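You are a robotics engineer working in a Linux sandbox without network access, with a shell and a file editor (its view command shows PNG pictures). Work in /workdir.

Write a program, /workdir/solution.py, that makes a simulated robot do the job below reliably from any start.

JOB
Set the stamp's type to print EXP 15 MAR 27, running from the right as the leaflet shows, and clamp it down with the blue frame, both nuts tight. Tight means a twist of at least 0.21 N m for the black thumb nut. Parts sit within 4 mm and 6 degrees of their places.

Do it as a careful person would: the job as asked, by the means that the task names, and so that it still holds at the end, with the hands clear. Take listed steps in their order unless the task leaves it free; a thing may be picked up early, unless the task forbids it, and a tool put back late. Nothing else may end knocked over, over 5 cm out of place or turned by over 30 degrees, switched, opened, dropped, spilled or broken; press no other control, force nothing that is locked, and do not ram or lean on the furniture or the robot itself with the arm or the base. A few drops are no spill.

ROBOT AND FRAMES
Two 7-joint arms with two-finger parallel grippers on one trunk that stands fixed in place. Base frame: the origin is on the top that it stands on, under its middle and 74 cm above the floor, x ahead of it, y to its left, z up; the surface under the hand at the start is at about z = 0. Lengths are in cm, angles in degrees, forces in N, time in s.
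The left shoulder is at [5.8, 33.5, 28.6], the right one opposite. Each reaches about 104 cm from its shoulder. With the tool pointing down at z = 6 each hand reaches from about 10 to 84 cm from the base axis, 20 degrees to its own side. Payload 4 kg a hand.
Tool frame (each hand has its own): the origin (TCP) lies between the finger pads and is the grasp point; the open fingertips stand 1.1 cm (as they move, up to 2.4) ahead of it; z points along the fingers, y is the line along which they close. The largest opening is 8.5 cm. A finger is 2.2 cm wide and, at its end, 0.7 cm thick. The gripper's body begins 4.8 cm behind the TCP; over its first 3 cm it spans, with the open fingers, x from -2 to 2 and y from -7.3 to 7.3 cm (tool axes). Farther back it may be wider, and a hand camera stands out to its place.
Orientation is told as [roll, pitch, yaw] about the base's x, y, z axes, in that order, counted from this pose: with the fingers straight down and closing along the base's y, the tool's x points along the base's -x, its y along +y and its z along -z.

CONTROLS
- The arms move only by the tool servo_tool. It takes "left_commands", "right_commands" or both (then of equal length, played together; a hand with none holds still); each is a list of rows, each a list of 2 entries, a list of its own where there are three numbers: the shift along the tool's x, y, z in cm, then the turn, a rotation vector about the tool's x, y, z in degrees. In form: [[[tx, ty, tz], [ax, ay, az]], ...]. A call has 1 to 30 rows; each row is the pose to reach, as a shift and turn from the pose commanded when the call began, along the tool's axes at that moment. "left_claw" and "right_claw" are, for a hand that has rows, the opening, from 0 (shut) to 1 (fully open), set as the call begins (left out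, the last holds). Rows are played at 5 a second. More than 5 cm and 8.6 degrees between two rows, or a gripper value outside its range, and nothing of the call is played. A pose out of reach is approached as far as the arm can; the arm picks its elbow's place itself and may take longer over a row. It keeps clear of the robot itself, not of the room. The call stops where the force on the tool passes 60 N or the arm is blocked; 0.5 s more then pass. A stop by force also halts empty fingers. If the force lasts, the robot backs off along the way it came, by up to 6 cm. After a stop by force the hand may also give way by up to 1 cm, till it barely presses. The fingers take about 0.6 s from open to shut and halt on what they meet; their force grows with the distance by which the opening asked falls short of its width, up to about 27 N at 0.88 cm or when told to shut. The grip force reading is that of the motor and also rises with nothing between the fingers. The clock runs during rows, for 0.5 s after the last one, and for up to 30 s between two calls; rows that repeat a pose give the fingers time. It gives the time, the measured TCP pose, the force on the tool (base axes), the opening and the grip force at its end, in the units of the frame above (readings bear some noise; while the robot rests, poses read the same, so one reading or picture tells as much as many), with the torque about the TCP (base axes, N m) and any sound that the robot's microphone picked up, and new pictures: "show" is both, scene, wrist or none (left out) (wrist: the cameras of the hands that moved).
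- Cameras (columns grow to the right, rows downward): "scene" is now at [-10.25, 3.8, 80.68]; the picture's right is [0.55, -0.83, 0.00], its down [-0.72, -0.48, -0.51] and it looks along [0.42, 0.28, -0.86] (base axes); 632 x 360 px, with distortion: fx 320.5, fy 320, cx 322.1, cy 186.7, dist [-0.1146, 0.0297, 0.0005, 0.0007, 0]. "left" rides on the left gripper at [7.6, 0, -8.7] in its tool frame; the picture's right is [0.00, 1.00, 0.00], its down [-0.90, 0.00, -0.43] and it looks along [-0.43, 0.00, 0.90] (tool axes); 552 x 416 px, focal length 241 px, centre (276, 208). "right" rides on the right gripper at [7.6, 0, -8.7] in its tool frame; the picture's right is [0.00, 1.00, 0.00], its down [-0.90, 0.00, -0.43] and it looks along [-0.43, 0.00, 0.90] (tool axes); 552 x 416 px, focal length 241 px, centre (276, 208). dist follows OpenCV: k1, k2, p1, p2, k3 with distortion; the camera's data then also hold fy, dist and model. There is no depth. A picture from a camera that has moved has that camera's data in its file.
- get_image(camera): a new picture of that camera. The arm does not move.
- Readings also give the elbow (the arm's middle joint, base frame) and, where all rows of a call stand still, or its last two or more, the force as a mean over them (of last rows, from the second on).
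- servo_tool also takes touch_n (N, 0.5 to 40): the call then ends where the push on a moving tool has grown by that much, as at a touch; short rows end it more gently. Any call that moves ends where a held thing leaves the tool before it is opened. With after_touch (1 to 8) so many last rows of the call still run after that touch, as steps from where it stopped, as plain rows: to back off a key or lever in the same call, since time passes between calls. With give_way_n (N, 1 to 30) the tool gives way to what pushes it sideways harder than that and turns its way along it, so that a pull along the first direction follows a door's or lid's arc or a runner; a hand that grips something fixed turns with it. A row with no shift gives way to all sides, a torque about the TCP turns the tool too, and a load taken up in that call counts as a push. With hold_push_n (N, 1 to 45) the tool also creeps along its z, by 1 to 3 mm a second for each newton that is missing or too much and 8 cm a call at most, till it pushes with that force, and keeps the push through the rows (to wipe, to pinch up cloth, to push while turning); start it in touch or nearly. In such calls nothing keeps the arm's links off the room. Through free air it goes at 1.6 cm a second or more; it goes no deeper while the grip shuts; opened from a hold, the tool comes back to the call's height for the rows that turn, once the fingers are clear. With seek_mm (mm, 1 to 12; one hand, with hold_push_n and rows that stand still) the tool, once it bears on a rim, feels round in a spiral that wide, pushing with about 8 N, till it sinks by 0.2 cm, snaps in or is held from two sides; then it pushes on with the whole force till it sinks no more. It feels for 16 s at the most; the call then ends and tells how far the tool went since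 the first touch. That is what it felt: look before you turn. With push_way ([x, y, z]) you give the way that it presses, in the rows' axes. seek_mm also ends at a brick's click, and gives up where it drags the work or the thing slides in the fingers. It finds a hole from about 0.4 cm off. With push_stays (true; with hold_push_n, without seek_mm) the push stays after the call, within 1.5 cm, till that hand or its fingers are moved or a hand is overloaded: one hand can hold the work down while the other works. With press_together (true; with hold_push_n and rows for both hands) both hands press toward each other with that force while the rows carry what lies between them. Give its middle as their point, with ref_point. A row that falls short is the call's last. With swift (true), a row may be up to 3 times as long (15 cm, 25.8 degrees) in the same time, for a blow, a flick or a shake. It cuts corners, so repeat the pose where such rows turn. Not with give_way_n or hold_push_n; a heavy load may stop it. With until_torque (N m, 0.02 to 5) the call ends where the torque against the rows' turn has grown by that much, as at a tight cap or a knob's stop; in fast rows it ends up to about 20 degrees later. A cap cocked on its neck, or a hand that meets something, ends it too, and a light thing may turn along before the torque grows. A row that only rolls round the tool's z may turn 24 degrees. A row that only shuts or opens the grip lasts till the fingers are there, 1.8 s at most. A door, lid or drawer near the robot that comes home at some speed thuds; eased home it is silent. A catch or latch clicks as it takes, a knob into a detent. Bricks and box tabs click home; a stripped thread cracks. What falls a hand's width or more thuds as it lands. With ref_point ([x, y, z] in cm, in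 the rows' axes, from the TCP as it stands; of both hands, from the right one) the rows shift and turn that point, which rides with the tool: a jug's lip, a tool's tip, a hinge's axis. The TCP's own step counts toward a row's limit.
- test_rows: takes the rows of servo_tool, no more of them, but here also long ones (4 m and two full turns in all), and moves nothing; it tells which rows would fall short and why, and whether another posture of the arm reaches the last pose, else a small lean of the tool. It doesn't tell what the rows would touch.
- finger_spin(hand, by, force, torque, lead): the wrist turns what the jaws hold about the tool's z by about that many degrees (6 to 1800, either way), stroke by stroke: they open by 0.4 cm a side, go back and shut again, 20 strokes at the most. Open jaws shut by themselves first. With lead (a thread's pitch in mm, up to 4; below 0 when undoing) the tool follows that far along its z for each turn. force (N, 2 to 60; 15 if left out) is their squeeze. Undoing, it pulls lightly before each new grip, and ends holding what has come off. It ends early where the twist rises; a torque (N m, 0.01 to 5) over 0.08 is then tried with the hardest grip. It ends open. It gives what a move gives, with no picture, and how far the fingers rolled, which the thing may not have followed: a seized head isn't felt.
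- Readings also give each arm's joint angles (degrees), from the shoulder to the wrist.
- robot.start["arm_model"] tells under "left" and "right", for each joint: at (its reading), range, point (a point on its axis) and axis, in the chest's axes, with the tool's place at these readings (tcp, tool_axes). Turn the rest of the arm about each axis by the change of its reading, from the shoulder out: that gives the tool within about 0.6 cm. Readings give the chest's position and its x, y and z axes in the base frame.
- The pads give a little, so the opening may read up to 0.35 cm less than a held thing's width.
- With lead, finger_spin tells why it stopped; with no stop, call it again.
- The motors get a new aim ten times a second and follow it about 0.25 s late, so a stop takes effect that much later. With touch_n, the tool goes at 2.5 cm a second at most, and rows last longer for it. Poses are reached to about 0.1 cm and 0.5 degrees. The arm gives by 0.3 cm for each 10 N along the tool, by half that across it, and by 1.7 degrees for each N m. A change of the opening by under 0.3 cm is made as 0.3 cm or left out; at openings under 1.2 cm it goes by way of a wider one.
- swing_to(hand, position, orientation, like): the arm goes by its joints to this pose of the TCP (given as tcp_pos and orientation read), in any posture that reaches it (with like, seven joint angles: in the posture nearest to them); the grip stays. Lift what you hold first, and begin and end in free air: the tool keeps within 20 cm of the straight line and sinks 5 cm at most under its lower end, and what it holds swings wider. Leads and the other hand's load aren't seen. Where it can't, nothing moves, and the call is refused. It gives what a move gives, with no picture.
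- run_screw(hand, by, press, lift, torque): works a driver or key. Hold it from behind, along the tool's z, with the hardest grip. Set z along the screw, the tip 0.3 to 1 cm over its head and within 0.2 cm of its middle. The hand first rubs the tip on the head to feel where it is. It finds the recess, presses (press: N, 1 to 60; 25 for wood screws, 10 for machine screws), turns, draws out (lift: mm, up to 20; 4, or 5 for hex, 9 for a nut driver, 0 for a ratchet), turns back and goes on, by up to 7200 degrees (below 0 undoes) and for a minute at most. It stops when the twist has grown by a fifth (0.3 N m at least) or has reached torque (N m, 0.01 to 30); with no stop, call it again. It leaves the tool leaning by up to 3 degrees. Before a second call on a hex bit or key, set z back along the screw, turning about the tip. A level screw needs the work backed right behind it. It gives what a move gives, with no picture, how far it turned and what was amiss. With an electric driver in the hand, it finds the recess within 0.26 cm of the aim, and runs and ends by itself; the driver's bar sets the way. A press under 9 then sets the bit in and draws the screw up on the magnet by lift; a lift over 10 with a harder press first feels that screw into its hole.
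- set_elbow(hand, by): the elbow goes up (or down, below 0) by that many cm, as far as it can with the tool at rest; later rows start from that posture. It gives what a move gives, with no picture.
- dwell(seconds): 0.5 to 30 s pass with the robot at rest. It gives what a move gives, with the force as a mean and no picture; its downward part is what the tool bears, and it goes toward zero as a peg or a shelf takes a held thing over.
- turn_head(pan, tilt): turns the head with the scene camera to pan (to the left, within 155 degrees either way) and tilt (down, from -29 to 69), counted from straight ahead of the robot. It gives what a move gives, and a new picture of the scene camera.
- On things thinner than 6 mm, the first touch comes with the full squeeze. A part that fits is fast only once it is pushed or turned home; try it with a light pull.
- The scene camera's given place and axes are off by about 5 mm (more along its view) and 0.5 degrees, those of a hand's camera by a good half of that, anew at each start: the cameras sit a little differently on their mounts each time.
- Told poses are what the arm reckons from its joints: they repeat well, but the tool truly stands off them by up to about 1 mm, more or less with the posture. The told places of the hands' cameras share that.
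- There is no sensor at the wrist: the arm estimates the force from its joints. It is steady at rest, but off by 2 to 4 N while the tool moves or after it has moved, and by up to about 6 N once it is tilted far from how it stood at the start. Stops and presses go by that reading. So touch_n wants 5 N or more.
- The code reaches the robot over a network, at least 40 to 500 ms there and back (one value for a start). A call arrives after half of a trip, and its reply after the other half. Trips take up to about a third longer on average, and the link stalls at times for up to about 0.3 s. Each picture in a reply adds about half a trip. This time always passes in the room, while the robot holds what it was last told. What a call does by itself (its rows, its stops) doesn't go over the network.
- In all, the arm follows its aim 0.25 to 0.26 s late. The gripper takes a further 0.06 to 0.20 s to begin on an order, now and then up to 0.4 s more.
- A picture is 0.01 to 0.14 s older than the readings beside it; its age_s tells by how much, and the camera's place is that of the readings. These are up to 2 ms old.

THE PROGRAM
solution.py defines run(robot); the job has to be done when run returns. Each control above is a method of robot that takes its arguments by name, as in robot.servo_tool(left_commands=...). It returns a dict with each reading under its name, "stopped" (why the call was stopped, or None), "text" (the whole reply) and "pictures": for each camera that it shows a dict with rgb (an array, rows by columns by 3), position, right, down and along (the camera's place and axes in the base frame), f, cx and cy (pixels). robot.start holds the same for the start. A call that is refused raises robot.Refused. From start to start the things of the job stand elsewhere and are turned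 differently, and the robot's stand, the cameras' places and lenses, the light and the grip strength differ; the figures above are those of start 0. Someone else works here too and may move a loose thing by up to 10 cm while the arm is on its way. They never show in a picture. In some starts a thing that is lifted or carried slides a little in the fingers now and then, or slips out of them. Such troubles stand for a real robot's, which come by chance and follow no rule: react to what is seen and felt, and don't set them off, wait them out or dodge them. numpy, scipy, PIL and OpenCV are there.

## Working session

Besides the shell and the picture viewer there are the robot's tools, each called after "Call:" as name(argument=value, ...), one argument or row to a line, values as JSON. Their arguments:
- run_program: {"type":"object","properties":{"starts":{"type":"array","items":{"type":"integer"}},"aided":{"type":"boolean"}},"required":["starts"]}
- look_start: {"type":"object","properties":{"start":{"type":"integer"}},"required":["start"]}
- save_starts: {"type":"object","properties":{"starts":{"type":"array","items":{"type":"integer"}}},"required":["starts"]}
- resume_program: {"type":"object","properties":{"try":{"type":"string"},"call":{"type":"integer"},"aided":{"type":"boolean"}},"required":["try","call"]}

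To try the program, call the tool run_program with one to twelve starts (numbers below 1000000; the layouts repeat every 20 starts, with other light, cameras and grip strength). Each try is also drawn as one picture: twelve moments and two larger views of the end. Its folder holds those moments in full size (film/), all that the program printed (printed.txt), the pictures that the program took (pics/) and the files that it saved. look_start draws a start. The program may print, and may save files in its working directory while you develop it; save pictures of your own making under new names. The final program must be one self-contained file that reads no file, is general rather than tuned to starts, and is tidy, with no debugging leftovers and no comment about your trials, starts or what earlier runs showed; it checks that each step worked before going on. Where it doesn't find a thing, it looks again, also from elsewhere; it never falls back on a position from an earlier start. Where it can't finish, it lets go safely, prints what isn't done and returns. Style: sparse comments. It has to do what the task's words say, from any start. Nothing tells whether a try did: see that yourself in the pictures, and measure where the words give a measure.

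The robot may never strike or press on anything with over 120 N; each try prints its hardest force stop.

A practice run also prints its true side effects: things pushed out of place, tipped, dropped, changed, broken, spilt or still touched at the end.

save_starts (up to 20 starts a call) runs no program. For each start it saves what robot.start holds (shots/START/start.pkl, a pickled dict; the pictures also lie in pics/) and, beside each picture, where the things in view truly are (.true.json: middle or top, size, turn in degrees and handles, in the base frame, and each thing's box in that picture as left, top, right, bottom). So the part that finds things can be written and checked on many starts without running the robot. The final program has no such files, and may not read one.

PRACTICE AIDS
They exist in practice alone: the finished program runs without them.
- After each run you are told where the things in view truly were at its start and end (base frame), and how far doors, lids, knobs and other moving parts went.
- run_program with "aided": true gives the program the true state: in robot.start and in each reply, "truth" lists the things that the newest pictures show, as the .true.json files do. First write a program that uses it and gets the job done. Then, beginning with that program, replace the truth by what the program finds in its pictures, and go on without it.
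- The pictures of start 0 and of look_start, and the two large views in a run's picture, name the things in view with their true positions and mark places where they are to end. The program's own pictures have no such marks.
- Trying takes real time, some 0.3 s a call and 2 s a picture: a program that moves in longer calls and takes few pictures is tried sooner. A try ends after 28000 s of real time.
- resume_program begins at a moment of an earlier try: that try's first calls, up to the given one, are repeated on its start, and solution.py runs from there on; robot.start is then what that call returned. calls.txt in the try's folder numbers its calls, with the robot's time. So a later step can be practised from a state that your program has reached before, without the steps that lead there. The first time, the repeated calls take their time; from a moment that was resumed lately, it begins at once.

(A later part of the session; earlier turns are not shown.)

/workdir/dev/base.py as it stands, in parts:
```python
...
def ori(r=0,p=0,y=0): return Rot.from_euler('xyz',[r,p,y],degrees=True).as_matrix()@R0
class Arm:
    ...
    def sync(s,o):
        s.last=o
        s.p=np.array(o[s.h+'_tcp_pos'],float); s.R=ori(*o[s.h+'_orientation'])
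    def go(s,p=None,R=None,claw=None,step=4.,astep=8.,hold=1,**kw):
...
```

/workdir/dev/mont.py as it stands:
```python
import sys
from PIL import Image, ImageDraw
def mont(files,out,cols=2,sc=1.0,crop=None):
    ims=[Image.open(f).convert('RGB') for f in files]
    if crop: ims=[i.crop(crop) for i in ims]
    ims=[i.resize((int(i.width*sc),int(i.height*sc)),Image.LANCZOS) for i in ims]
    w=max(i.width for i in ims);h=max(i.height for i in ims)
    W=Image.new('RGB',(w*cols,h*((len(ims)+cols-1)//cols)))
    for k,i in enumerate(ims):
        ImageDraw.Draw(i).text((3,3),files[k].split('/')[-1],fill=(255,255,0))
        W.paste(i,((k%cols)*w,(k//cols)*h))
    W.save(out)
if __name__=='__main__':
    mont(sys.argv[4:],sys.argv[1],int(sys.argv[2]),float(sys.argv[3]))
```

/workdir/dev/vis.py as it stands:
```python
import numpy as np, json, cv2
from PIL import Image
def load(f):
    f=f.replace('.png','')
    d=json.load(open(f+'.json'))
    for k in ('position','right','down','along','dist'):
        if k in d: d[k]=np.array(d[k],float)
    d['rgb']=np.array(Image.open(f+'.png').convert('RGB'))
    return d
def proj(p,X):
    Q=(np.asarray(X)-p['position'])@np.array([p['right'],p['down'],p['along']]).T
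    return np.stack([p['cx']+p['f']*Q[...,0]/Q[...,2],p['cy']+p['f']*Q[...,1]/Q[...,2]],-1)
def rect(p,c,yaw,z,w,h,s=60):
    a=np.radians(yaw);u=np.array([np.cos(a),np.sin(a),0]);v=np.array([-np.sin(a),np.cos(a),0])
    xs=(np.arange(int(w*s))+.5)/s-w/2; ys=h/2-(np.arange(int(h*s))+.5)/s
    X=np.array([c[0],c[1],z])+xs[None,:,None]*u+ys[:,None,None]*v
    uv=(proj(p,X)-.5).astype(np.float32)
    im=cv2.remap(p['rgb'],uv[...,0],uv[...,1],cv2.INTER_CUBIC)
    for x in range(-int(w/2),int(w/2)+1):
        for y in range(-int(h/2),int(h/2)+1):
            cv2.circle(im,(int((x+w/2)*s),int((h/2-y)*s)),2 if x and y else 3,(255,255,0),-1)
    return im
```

Call:
run_program(
  starts=[8],
  aided=true,
)

```text
start 8: the program ran to its end; ended at 101 s after 43 calls; force stops 0; side effects: none; picture: runs/004_start8/film.png
truly, at the start (base frame, cm): type holder middle [25.0, -4.2, 2.4], turned -90.0 degrees; expiry type middle [32.8, 21.3, 2.0], turned -90.0 degrees; blank type middle [21.2, 21.3, 1.8], turned -90.0 degrees; one type middle [27.0, 18.9, 2.0], turned -90.0 degrees; five type middle [21.2, 26.8, 2.0], turned -90.0 degrees; march type middle [32.8, 14.9, 2.0], turned -90.0 degrees; two type middle [27.0, 14.1, 2.0], turned -90.0 degrees; seven type middle [27.0, 28.5, 2.0], turned -90.0 degrees; clamp frame middle [28.0, -26.3, 2.1], turned 5.0 degrees; black thumb nut middle [24.1, -33.4, 1.3], turned -175.0 degrees; black thumb nut middle [33.1, -32.6, 1.3], turned -175.0 degrees; date stamp leaflet middle [56.9, 0.5, 13.3], turned -90.0 degrees; april type middle [32.8, 27.7, 2.0], turned -90.0 degrees; four type middle [27.0, 23.7, 2.0], turned -90.0 degrees; type tray middle [27.0, 21.3, 0.6], turned -90.0 degrees; eight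 type middle [21.2, 15.8, 2.0], turned -90.0 degrees
truly, at the end (base frame, cm): type holder middle [25.0, -4.2, 2.4], turned -90.0 degrees; march type middle [32.8, 14.9, 2.0], turned -90.0 degrees; clamp frame middle [28.0, -26.3, 2.1], turned 5.0 degrees; black thumb nut middle [24.1, -33.4, 1.3], turned -175.0 degrees; black thumb nut middle [33.1, -32.6, 1.3], turned -175.0 degrees; clamp tray middle [28.2, -28.8, 0.9], turned -85.0 degrees; date stamp leaflet middle [56.9, 0.5, 13.3], turned -90.0 degrees
2, 68.1, 88.4] None
right t 60.7 -> [ 39. -12.  12.] at [39.02, -11.99, 12.03] [0.2, -0.2, -90.0] F [-0.9, 0.0, -0.3] open 8.52 0.1 J [5.1, 31.6, -38.6, 111.7, 27.4, 46.1, 30.9] None
right t 62.3 -> [ 39. -12.  12.] at [39.0, -11.95, 11.99] [0.1, -0.3, -89.9] F [-1.0, -0.1, -0.3] open 8.52 0.2 J [5.2, 31.7, -38.6, 111.6, 27.5, 46.1, 30.9] None
right t 64.4 -> [ 39. -12.  12.] at [39.0, -11.95, 12.0] [0.1, -0.3, -89.9] F [-0.9, 0.0, -0.3] open 5.0 0.1 J [5.2, 31.7, -38.6, 111.6, 27.5, 46.1, 30.9] None
right t 66.4 -> [ 39. -12.  12.] at [39.0, -11.95, 12.0] [0.1, -0.3, -89.9] F [-0.8, -0.1, -0.3] open 3.2 0.1 J [5.2, 31.7, -38.6, 111.6, 27.5, 46.1, 30.9] None
right t 68.3 -> [ 39. -12.  12.] at [39.0, -11.95, 12.0] [0.1, -0.3, -89.9] F [-0.9, 0.0, -0.3] open 1.72 0.1 J [5.2, 31.7, -38.6, 111.6, 27.5, 46.1, 30.9] None
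right t 70.2 -> [ 39. -12.  12.] at [39.0, -11.95, 12.0] [0.1, -0.3, -89.9] F [-0.9, -0.1, -0.3] open 0.0 31.8 J [5.2, 31.7, -38.6, 111.6, 27.5, 46.1, 30.9] None
right t 73.5 -> [ 35. -42.  45.] at [34.98, -41.94, 44.93] [0.1, 0.1, -60.0] F [-0.5, -0.2, 1.7] open 8.48 0.1 J [-53.8, 0.0, -35.8, 80.4, -0.1, 99.6, 137.9] None
left t 76.3 -> [35. 10. 25.] at [35.0, 10.01, 24.94] [0.1, -0.1, 60.1] F [2.6, 1.2, -1.5] open 8.52 0.1 J [-92.7, -26.1, -106.3, 102.5, -26.3, 71.7, 113.4] None
left t 79.4 -> [ 28.   -22.14   9.55] at [27.95, -22.15, 9.47] [0.2, -0.1, 90.0] F [-0.2, 3.5, -1.0] open 8.52 0.0 J [-87.7, -62.5, -117.2, 68.5, -53.9, 78.1, 55.6] None
left t 81.7 -> [ 28.1  -27.1    9.55] at [28.19, -27.05, 9.51] [-0.1, 0.0, 45.0] F [-1.4, 0.9, 2.8] open 8.52 0.1 J [-92.7, -64.4, -124.5, 54.9, -49.0, 80.2, 90.9] None
left t 84.0 -> [ 28.06 -27.     9.55] at [28.14, -26.92, 9.55] [-0.2, 0.1, 0.1] F [-0.5, -0.8, 1.0] open 8.52 0.0 J [-94.7, -62.0, -132.2, 55.6, -42.3, 77.1, 133.5] None
left t 85.4 -> [ 24.15 -27.     6.85] at [24.2, -27.01, 6.82] [-0.1, 0.1, 0.1] F [0.1, -0.3, 0.6] open 8.52 0.0 J [-90.0, -62.6, -132.3, 60.8, -43.6, 72.7, 132.4] None
left t 87.1 -> [ 36.15 -27.     6.85] at [36.19, -26.98, 6.85] [0.0, 0.1, 0.0] F [0.2, -0.2, 2.4] open 8.52 0.1 J [-104.4, -68.0, -132.6, 45.0, -43.9, 79.7, 136.4] None
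left t 93.0 -> [ 28.34 -27.     9.55] at [28.34, -26.96, 9.52] [-0.1, 0.2, 179.9] F [0.0, -0.5, 0.6] open 8.52 0.0 J [-89.7, -69.5, -109.6, 54.6, -61.9, 86.9, -39.9] None
left t 95.3 -> [ 31.88 -25.88   5.94] at [31.89, -25.9, 5.97] [-0.2, -0.1, 135.1] F [-2.4, 1.3, 2.1] open 8.52 0.0 J [-94.3, -70.2, -116.6, 55.2, -58.1, 81.2, 7.2] None
```

```bash
cd /workdir/runs/004_start8; head -5 printed.txt | cut -c1-900; ls pics/*.png | xargs -n1 basename | tr '\n' ' '; cd pics;  python3 /workdir/dev/mont.py /tmp/a.png 4 0.85 $(ls *_right.png | sed -n '2,13p;24,27p');  python3 /workdir/dev/mont.py /tmp/b.png 3 1 $(ls *_scene.png | tail -3)
```

```text
left t 3.8 -> [35. 42. 45.] at [34.94, 42.02, 45.05] [-0.1, -0.1, -0.1] F [-1.1, 0.1, 0.6] open 8.52 0.0 J [-88.2, 22.0, -103.6, 79.7, 22.0, 104.5, 169.5] None
{'stopped': None, 'text': 'right hand would fall short: row 2, 3 (row 2: joint 4 at its end (1 is at the shoulder); short by 6.2 cm and 0.0 degrees; another posture of the arm reaches the last pose)', 'right hand would fall short': 'row 2, 3 (row 2: joint 4 at its end (1 is at the shoulder); short by 6.2 cm and 0.0 degrees; another posture of the arm reaches the last pose)', 'truth': [{'name': 'type holder', 'centre': [25.0, -4.2, 2.4], 'size': [24.4, 6.0, 4.8], 'yaw': -90.0, 'tilt': 0, 'foot_top_z': [0.0, 4.8]}, {'name': 'expiry type', 'centre': [32.8, 21.3, 2.0], 'size': [3.3, 2.2, 2.8], 'yaw': -90.0, 'tilt': 0, 'foot_top_z': [0.6, 3.4]}, {'name': 'blank type', 'centre': [21.2, 21.3, 1.8], 'size': [1.3, 2.2, 2.3], 'yaw': -90.0, 'tilt': 0, 'foot_top_z': [0.6, 2.9]}, {'name': 'one type', 'centre': [27.0, 18.9, 2.0], 'size': [1.3, 2.2, 2.8], 'yaw': -90.0, 'tilt': 0, 'foot_top_z': [0.6, 3.
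right t 6.2 -> [ 30. -10.  22.] at [29.94, -10.03, 22.02] [0.0, -0.1, -0.1] F [1.2, -1.6, -0.2] open 8.52 0.0 J [-10.1, 23.8, -71.5, 112.2, 25.7, 62.3, 107.5] None
right t 8.0 -> [24.   -4.2  11.86] at [24.0, -4.24, 11.81] [0.0, 0.0, -0.1] F [-0.5, -1.9, 2.8] open 8.52 0.1 J [17.8, 32.8, -55.8, 120.8, 38.4, 46.2, 82.3] None
right t 10.3 -> [24.29 -3.49 11.86] at [24.31, -3.5, 11.8] [0.0, -0.4, -45.0] F [-0.9, 1.1, 0.4] open 8.52 0.1 J [26.7, 28.6, -42.8, 119.5, 29.1, 42.7, 46.9] None
000_left.png 000_right.png 000_scene.png 005_right.png 006_right.png 007_right.png 009_right.png 010_right.png 011_right.png 013_right.png 014_right.png 016_right.png 017_right.png 018_right.png 020_right.png 021_right.png 022_right.png 024_right.png 025_right.png 026_right.png 028_right.png 029_right.png 031_right.png 032_right.png 033_right.png 036_right.png 037_right.png 039_right.png 040_right.png 041_right.png 046_left.png 047_left.png 049_left.png 050_left.png 051_left.png 053_left.png 055_left.png 056_scene.png 057_scene.png 058_scene.png 
```

View /tmp/a.png

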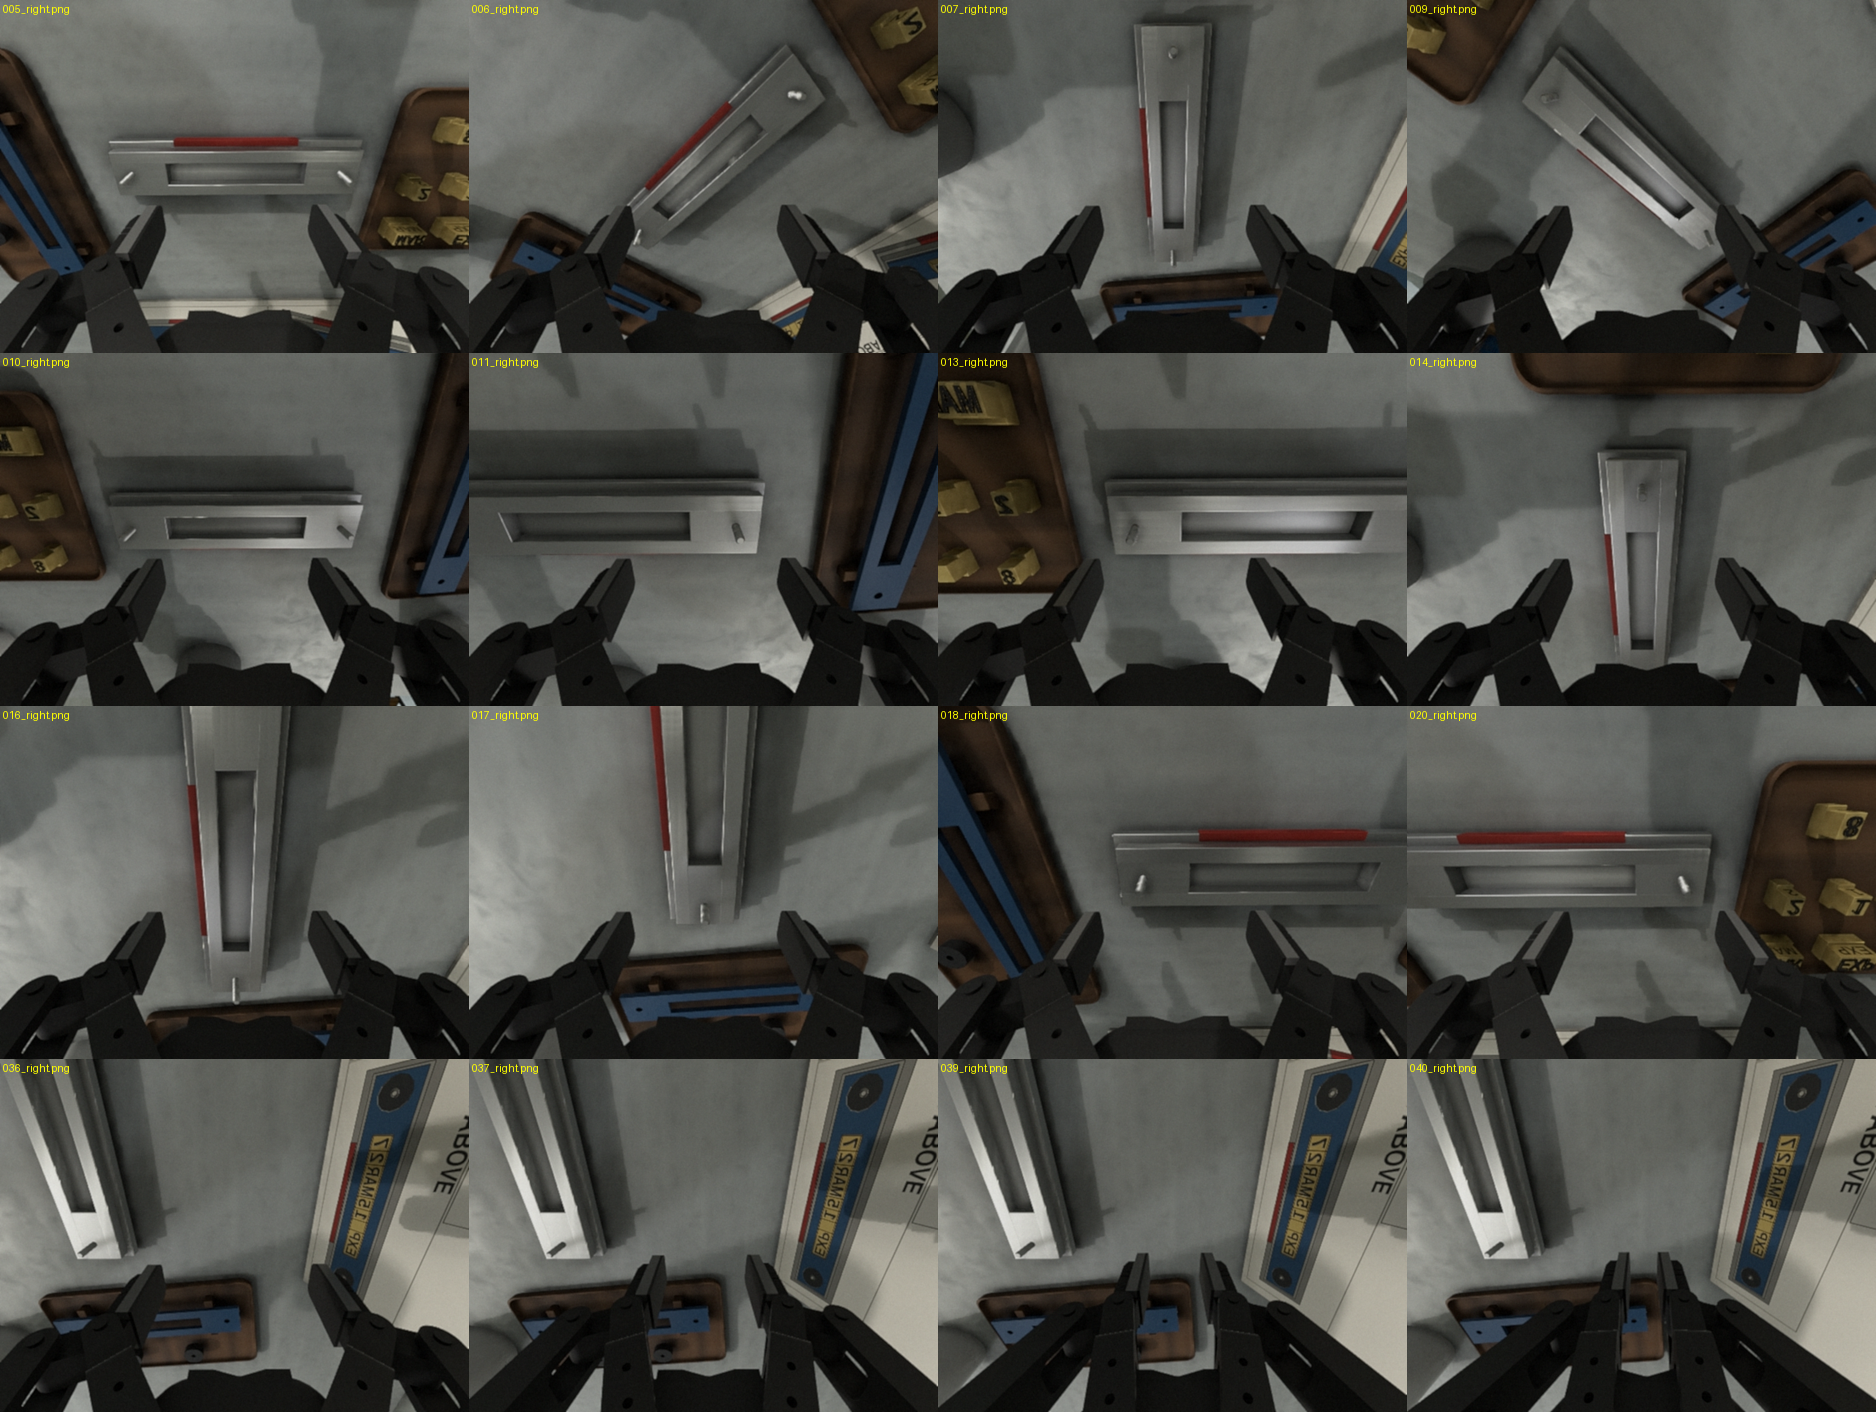

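View /tmp/b.png

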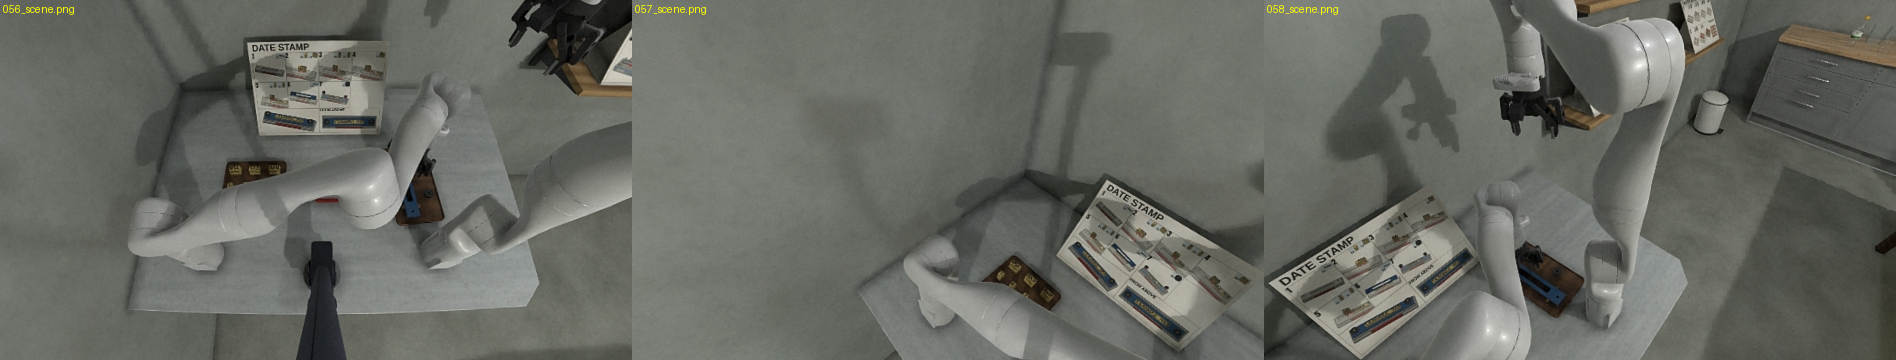

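```bash
cd /workdir/dev; cat > fit0.py <<'E'
import numpy as np, cv2
from scipy.spatial.transform import Rotation as Rot
from scipy.optimize import least_squares
from scipy.ndimage import gaussian_filter1d
from vis import load
from PIL import Image
def rz(a):
    a=np.radians(a);c,s=np.cos(a),np.sin(a);return np.array([[c,-s,0],[s,c,0],[0,0,1.]])
def loop(pts): 
    pts=np.array(pts,float); return [(pts[i],pts[(i+1)%len(pts)]) for i in range(len(pts))]
def rect(x0,x1,y0,y1,z): return loop([(x0,y0,z),(x1,y0,z),(x1,y1,z),(x0,y1,z)])
def posts(x0,x1,y0,y1,z0,z1): return [((x,y,z0),(x,y,z1)) for x in (x0,x1) for y in (y0,y1)]
def cam(p,m):
    A=np.array([p['right'],p['down'],p['along']])
    return p['position']+A.T@m[:3], Rot.from_rotvec(m[3:],degrees=True).as_matrix().T@A
def proj(p,m,X):
    C,A=cam(p,m);Q=(X-C)@A.T
    return np.stack([p['cx']-.5+p['f']*Q[...,0]/Q[...,2],p['cy']-.5+p['f']*Q[...,1]/Q[...,2]],-1)
def hidden(P,C,boxes,eps=0.015):
    h=np.zeros(len(P),bool);D=C-P;D[np.abs(D)<1e-9]=1e-9
    for b in boxes:
        lo=np.array(b[0::2])+eps;hi=np.array(b[1::2])-eps
        a=(lo-P)/D;c=(hi-P)/D
        t0=np.minimum(a,c).max(1);t1=np.maximum(a,c).min(1)
        h|=(t1>np.maximum(t0,0))&(t0<1)
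    return h
def measure(p,a,b,R):
    d=b-a;L=np.linalg.norm(d,axis=1);n=np.c_[-d[:,1],d[:,0]]/np.maximum(L,1e-6)[:,None]
    off=np.arange(-R-3,R+3.01,.25);t=np.linspace(0.05,.95,10)
    q=a[:,None,None]+d[:,None,None]*t[None,:,None,None]+n[:,None,None]*off[None,None,:,None]
    q=q.reshape(-1,len(off),2).astype(np.float32)
    if 'f32' not in p: p['f32']=p['rgb'].astype(np.float32)
    pr=cv2.remap(p['f32'],q[...,0],q[...,1],cv2.INTER_CUBIC,borderMode=cv2.BORDER_REPLICATE).reshape(len(a),len(t),len(off),3).mean(1)
    g=np.linalg.norm(gaussian_filter1d(pr,2,axis=1,order=1),axis=2)*4
    g=gaussian_filter1d(g,3,axis=1)
    pk=(g[:,1:-1]>=g[:,:-2])&(g[:,1:-1]>g[:,2:])&(np.abs(off[1:-1])<=R)
    sc=np.where(pk,np.sqrt(g[:,1:-1])*np.exp(-.5*(off[1:-1]/(R*.7))**2),0)
    k=sc.argmax(1)+1;i=np.arange(len(a))
    y0,y1,y2=g[i,k-1],g[i,k],g[i,k+1]
    o=off[k]+.25*np.clip(.5*(y0-y2)/np.minimum(y0-2*y1+y2,-1e-9),-1,1)
    w=np.where(sc.max(1)>0,np.clip((y1-1.5)/8,0,1),0)*np.minimum(1,L/8)**.5
    return (a+b)/2+n*o[:,None],n,w
GR=np.zeros((416,552),np.uint8)
cv2.fillPoly(GR,[np.array([(0,416),(0,325),(70,305),(110,295),(165,234),(203,234),(207,295),(185,335),(205,355),(350,355),(370,335),(352,295),(355,234),(392,234),(445,295),(485,305),(552,325),(552,416)])],1)
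def fit(views,model,par,free,prior={},Rs=(8,5,3,2,2,1.5),extra=None):
    """model(par)-> list of (R,t,edges,boxes); par['m0'..'m5'] mount"""
    def mount(q): return np.array([q['m%d'%i] for i in range(6)])
    cnt=[[max(1,int(round(np.linalg.norm(np.subtract(b,a))/1.0))) for a,b in E] for _,_,E,_ in model(par)]
    def segs(q):
        out=[]
        for (R,t,E,B),c in zip(model(q),cnt):
            E=np.array(E,float);i=np.repeat(np.arange(len(E)),c);n=np.repeat(c,c);k=np.concatenate([np.arange(x) for x in c])
            d=E[i,1]-E[i,0]
            out.append(np.stack([E[i,0]+d*((k+.12)/n)[:,None],E[i,0]+d*((k+.88)/n)[:,None]],1)@R.T+t)
        return np.concatenate(out)
    for Rr in Rs:
        S=segs(par);m=mount(par);obs=[]
        for p in views:
            C,A=cam(p,m);ok=((S-C)@A[2]>3).all(1)
            for R,t,E,B in model(par):
                for e in (0,1): ok&=~hidden((S[:,e]-t)@R,R.T@(C-t),B)
            uv=proj(p,m,S);ok&=((uv>4)&(uv<[548,412])).all((1,2))
            ui=np.clip(uv,0,[551,415]).astype(int);ok&=~GR[ui[...,1],ui[...,0]].any(1)
            idx=np.flatnonzero(ok)
            if len(idx): obs.append((p,idx)+measure(p,uv[idx,0],uv[idx,1],Rr))
        def res(x):
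            q=dict(par);q.update(zip(free,x));S=segs(q);m=mount(q)
            r=[((proj(p,m,S[i]).mean(1)-u)*n).sum(1)*w for p,i,u,n,w in obs]
            return np.concatenate(r+[[(q[k]-v)/s*.1 for k,(v,s) in prior.items()]])
        s=least_squares(res,[par[k] for k in free],loss='cauchy',f_scale=Rr/4,max_nfev=12)
        par=dict(par);par.update(zip(free,s.x))
    cov=np.linalg.pinv(s.jac.T@s.jac)*np.median(np.abs(s.fun))**2*2.2
    print('med',np.median(np.abs(s.fun)),len(s.fun),' '.join(f'{k}={par[k]:.3f}±{np.sqrt(cov[i,i]):.3f}' for i,k in enumerate(free)))
    return par,obs,segs(par)
def draw(par,obs,S,out,sc=3,sel=None,cols=2,crop=None):
    m=np.array([par['m%d'%i] for i in range(6)]);ims=[]
    for j,(p,i,u,n,w) in enumerate(obs):
        if sel and j not in sel: continue
        im=cv2.resize(p['rgb'],None,fx=sc,fy=sc,interpolation=cv2.INTER_CUBIC)
        im=(255*(im/255.)**.7).astype(np.uint8)
        uv=(proj(p,m,S[i])+.5)*sc-.5
        for (a,b) in uv: cv2.line(im,tuple(((a*.7+b*.3)*16).astype(int)),tuple(((a*.3+b*.7)*16).astype(int)),(0,255,0),1,cv2.LINE_AA,4)
        if crop: im=im[crop[1]*sc:crop[3]*sc,crop[0]*sc:crop[2]*sc]
        ims.append(im)
    while len(ims)%cols: ims.append(ims[0]*0)
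    Image.fromarray(np.vstack([np.hstack(ims[k:k+cols]) for k in range(0,len(ims),cols)])).save(out)
def holder(q):
    a,b,c=q['ba'],q['bb'],q['bz'];d,e,z=q['ta'],q['tb'],q['tz'];sa,sb,sz=q['sa'],q['sb'],q['sz'];r=q['ra']
    E=rect(-a,a,-b,b,c)+rect(-d,d,-e,e,z)+rect(-sa,sa,-sb,sb,z)+rect(-sa,sa,-sb,sb,sz)+posts(-sa,sa,-sb,sb,sz,z)
    E+=[((-r,-b,0),(r,-b,0)),((-r,-e,c),(r,-e,c))]+[((x,-b,0),(x,-b,c)) for x in (-r,r)]+[((x,-e,c),(x,-b,c)) for x in (-r,r)]
    B=[(-a,a,-b,b,-1,c),(-d,-sa,-e,e,0,z),(sa,d,-e,e,0,z),(-d,d,-e,-sb,0,z),(-d,d,sb,e,0,z)]
    return (rz(q['hy']),np.array([q['hx'],q['hyy'],q['z0']]),E,B)
def piece(q,w,h):
    f,hf,u=q['pf'],q['ph'],q['pu']
    poly=[(-f,0),(f,0),(f,hf),(u,hf),(u,h),(-u,h),(-u,hf),(-f,hf)]
    E=[e for x in (-w,w) for e in loop([(x,y,z) for y,z in poly])]+[((-w,y,z),(w,y,z)) for y,z in poly]
    return E,[(-w,w,-f,f,-1,hf),(-w,w,-u,u,0,h)]
E
cat > g1.py <<'E'
from fit0 import *
import glob,pickle
D='/workdir/runs/004_start8/pics/'
F=sorted(glob.glob(D+'*_right.png'))[1:23]
V=[load(f) for f in F]
par=dict(ba=12.2,bb=3,bz=1,ta=11.6,tb=2.3,tz=2.3,sa=6.7,sb=1.17,sz=1.1,ra=6,hy=-90,hx=25,hyy=-4.2,z0=0,**{'m%d'%i:0. for i in range(6)})
par.update(pf=1.1,ph=1.1,pu=.85,w1=.65,w3=1.65,h=2.7,hb=2.3,tx=27,ty=21.3,tw=-90,t0=.6)
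PL=[(-6.4,5.8,3),(0,5.8,3),(6.4,5.8,3),(-7.2,0,1),(-2.4,0,1),(2.4,0,1),(7.2,0,1),(-5.5,-5.8,1),(0,-5.8,0),(5.5,-5.8,1)]
def model(q):
    out=[holder(q)];R=rz(q['tw'])
    for x,y,k in PL: out.append((R,R@[x,y,0]+[q['tx'],q['ty'],q['t0']+q['z0']])+piece(q,q['w3'] if k==3 else q['w1'],q['h'] if k else q['hb']))
    return out
M=['m%d'%i for i in range(6)]
par,obs,S=fit(V,model,par,M,Rs=(8,5,3))
par,obs,S=fit(V,model,par,[k for k in par if k not in('t0',)],Rs=(3,2.5,2,2,1.5,1.5))
pickle.dump(par,open('g1.pkl','wb'))
draw(par,obs,S,'/tmp/a.png',sel=[6,10,15,17],sc=2,crop=(30,40,530,330))
E
time python3 g1.py
```

```text
med 0.49642916971247986 4325 m0=-0.140±0.007 m1=0.114±0.011 m2=0.327±0.006 m3=-0.096±0.034 m4=0.052±0.022 m5=0.255±0.012
med 0.22942103506571943 4325 ba=12.141±0.008 bb=3.000±0.002 bz=1.215±0.011 ta=11.768±0.004 tb=2.304±0.002 tz=2.436±0.007 sa=6.684±0.005 sb=1.150±0.002 sz=1.236±0.012 ra=5.987±0.013 hy=-90.021±0.011 hx=25.017±0.002 hyy=-4.174±0.003 z0=1.079±0.471 m0=-0.129±0.004 m1=0.569±0.202 m2=-0.669±0.425 m3=-0.221±0.015 m4=0.043±0.011 m5=0.273±0.007 pf=1.111±0.002 ph=1.016±0.008 pu=0.802±0.002 w1=0.657±0.002 w3=1.661±0.003 h=2.483±0.007 hb=2.172±0.013 tx=27.021±0.002 ty=21.309±0.002 tw=-90.006±0.012
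real	0m6.828s
user	0m9.806s
sys	0m0.277s
```

View /tmp/a.png

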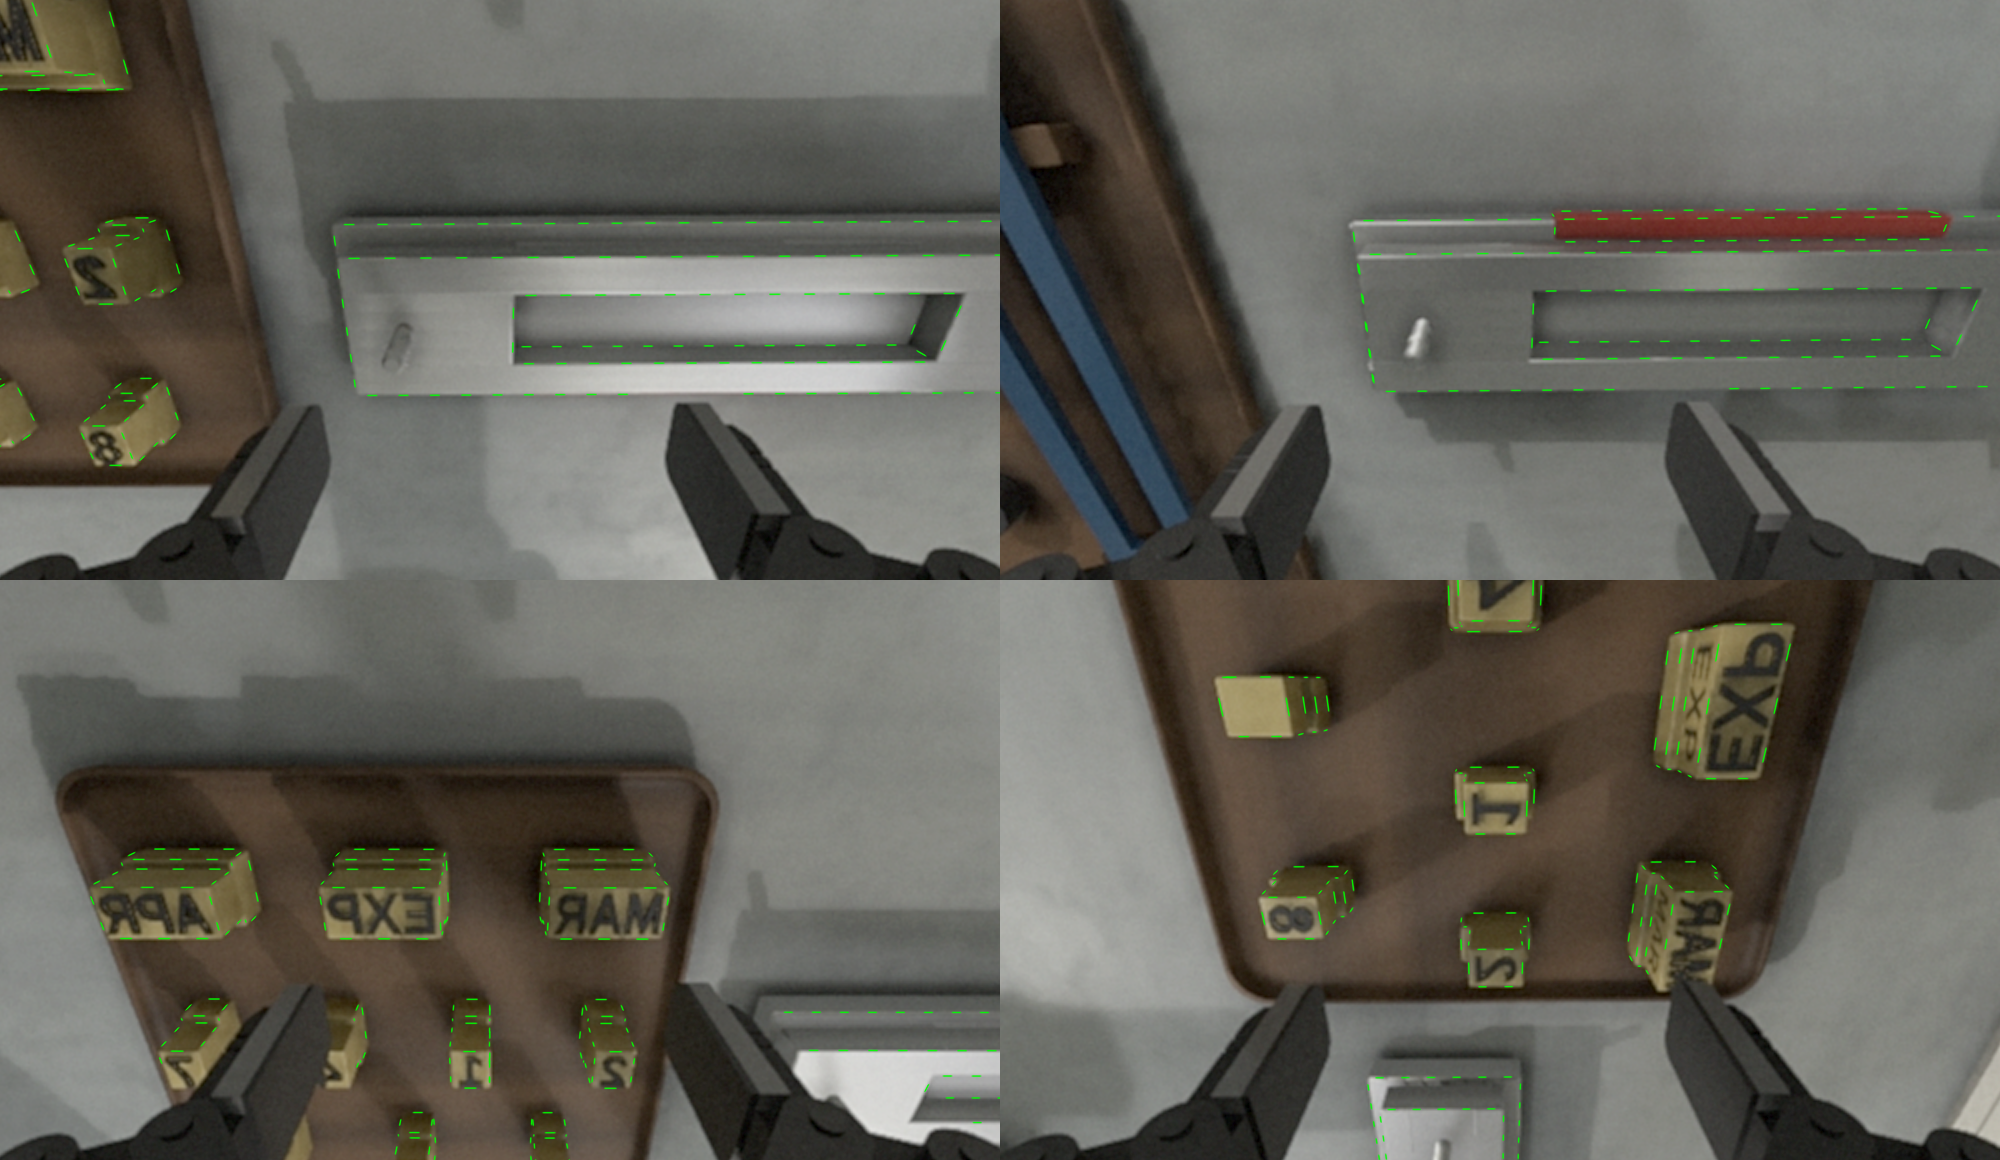

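```bash
cd /workdir/dev; cat > g2.py <<'E'
exec(open('g1.py').read().split("par,obs,S=fit")[0])
par.update(bz=1.2,ta=11.8,tz=2.4,sz=1.2,sb=1.15,pu=.8,ph=1.1,h=2.62,m0=-.13,m1=.1,m2=.3,m3=-.22,m5=.27)
par,obs,S=fit(V,model,par,[k for k in par if k not in('z0',)],Rs=(3,2.5,2,2,1.5,1.5))
pickle.dump(par,open('g1.pkl','wb'))
m=np.array([par[k] for k in M])
def plane(p,O,u,v,w,h,s):
    xs=(np.arange(int(w*s))+.5)/s-w/2; ys=h/2-(np.arange(int(h*s))+.5)/s
    X=np.array(O)+xs[None,:,None]*np.array(u)+ys[:,None,None]*np.array(v)
    uv=proj(p,m,X).astype(np.float32)
    im=cv2.remap(p['rgb'],uv[...,0],uv[...,1],cv2.INTER_CUBIC); im=(255*(im/255.)**.7).astype(np.uint8)
    for x in np.arange(-int(w/2),int(w/2)+.1,.5):
        for y in np.arange(-int(h/2),int(h/2)+.1,.5):
            cv2.circle(im,(int((x+w/2)*s),int((h/2-y)*s)),1 if x or y else 3,(255,255,0),-1)
    return im
r1=[plane(V[i],[par['hx'],par['hyy']+y,3.4],[0,-1,0],[0,0,1],4,4,100) for i,y in ((10,-10),(11,10),(5,-10),(6,10))]
r1.append(plane(V[7],[par['hx'],par['hyy']+10,3.4],[-1,0,0],[0,0,1],4,4,100))
r2=[plane(V[i],[par['tx']+x,par['ty']+y,2.6],[-1,0,0],[0,0,1],4,4,100) for i,x,y in ((17,0,-7.2+.65),(19,0,-7.2+.65),(19,0,-2.4+.65),(17,-5.8,-5.5+.65),(18,-5.8,.65))]
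Image.fromarray(np.vstack([np.hstack(r1),np.hstack(r2)])).save('/tmp/a.png')
E
python3 g2.py
```

```text
med 0.22726381674224394 4408 ba=12.149±0.006 bb=3.008±0.002 bz=0.995±0.027 ta=11.764±0.004 tb=2.304±0.002 tz=2.199±0.025 sa=6.683±0.005 sb=1.149±0.002 sz=0.999±0.027 ra=5.989±0.013 hy=-90.015±0.012 hx=25.019±0.001 hyy=-4.169±0.003 m0=-0.128±0.004 m1=0.007±0.012 m2=0.519±0.023 m3=-0.211±0.015 m4=0.043±0.012 m5=0.268±0.006 pf=1.109±0.002 ph=1.026±0.008 pu=0.802±0.002 w1=0.656±0.002 w3=1.660±0.003 h=2.495±0.008 hb=2.183±0.013 tx=27.024±0.002 ty=21.310±0.002 tw=-90.001±0.012 t0=0.353±0.026
```

View /tmp/a.png

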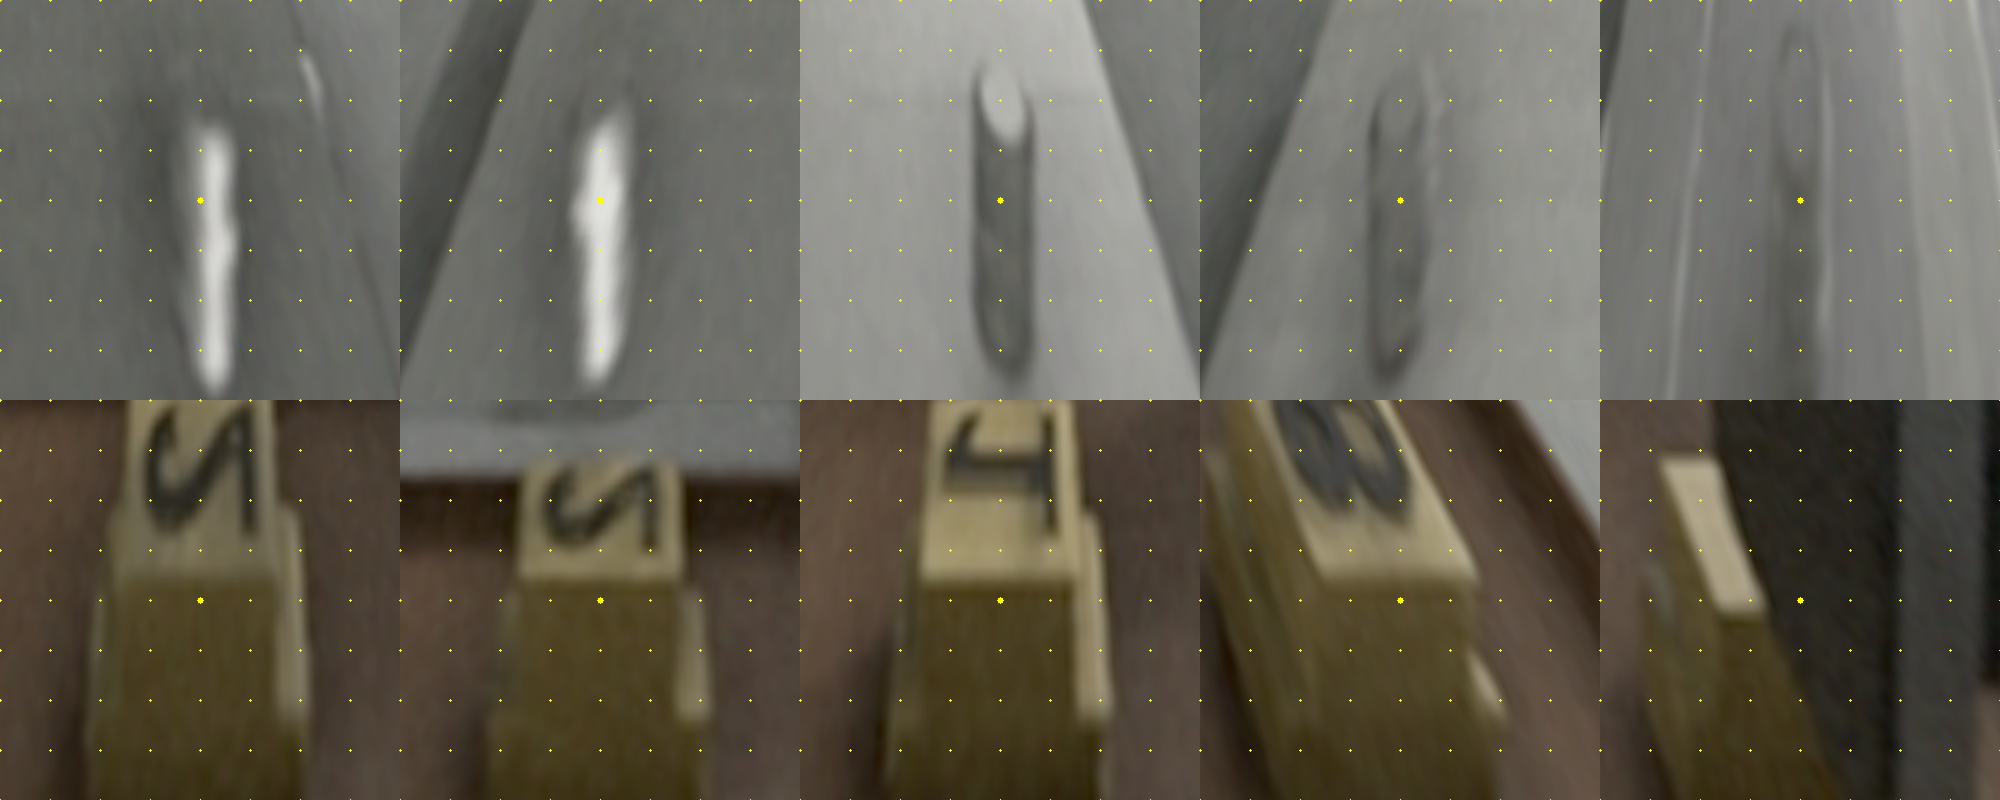

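```bash
cd /workdir/dev; cat > e3.py <<'E'
def run(robot):
    L=Arm(robot,'left'); R=Arm(robot,'right')
    L.go([38,33,42],ori(0,0,40))
    Q=ori(0,0,-90)
    R.go([36,-10,12],Q,claw=1.6)
    R.go([36,-10,3.2]); R.go([36,-10,1.5],step=.1,touch_n=6); R.sync(R.last); print(robot.dwell(seconds=1)['text'][:600])
    R.go([36,-10,8]); R.go([25,3.8,8]); R.go([25,3.8,5.8]); R.go([25,3.8,4.1],step=.1,touch_n=6); R.sync(R.last);print(robot.dwell(seconds=1)['text'][:600])
    R.go([25,3.8,11])
    P=[((32.8,21.3),3.3),((21.2,21.3),1.3),((27,18.9),1.3),((21.2,26.8),1.3),((32.8,14.9),3.3),((27,14.1),1.3),((27,28.5),1.3)]
    e=-4.2-6.7
    for k,((x,y),w) in enumerate(P):
        off=0 if w>2 else .6
        R.go([x,y+off,11],claw=3.4); R.go([x,y+off,7.5],show='wrist',hold=2)
        R.go([x,y+off,4.5],step=1); R.go(claw=0,hold=1); R.go([x,y+off,11],show='wrist',hold=2)
        t=e+w/2+off
        R.go([25,t+.15,11]); R.go([25,t+.15,8.3 if k else 7],show='wrist',hold=2)
        o=R.go([25,t+.15,5.35],step=.25,touch_n=8,show='wrist')
        R.go([25,t-.05,5.35],step=.05,hold=3)
        R.go([25,t+.02,5.35],step=.05,hold=2)
        R.go(claw=3.,hold=1); o=R.go([25,t,9.5],show='wrist',hold=2)
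        print([(t['name'],t['centre'],t['yaw'],t['tilt']) for t in o['truth'] if abs(t['centre'][1]+4)<8])
        e+=w
    R.go([35,-36,42],ori(0,0,-40),claw=8.5)
E
cat base.py e3.py > ../solution.py
```

```text
(no output)
```

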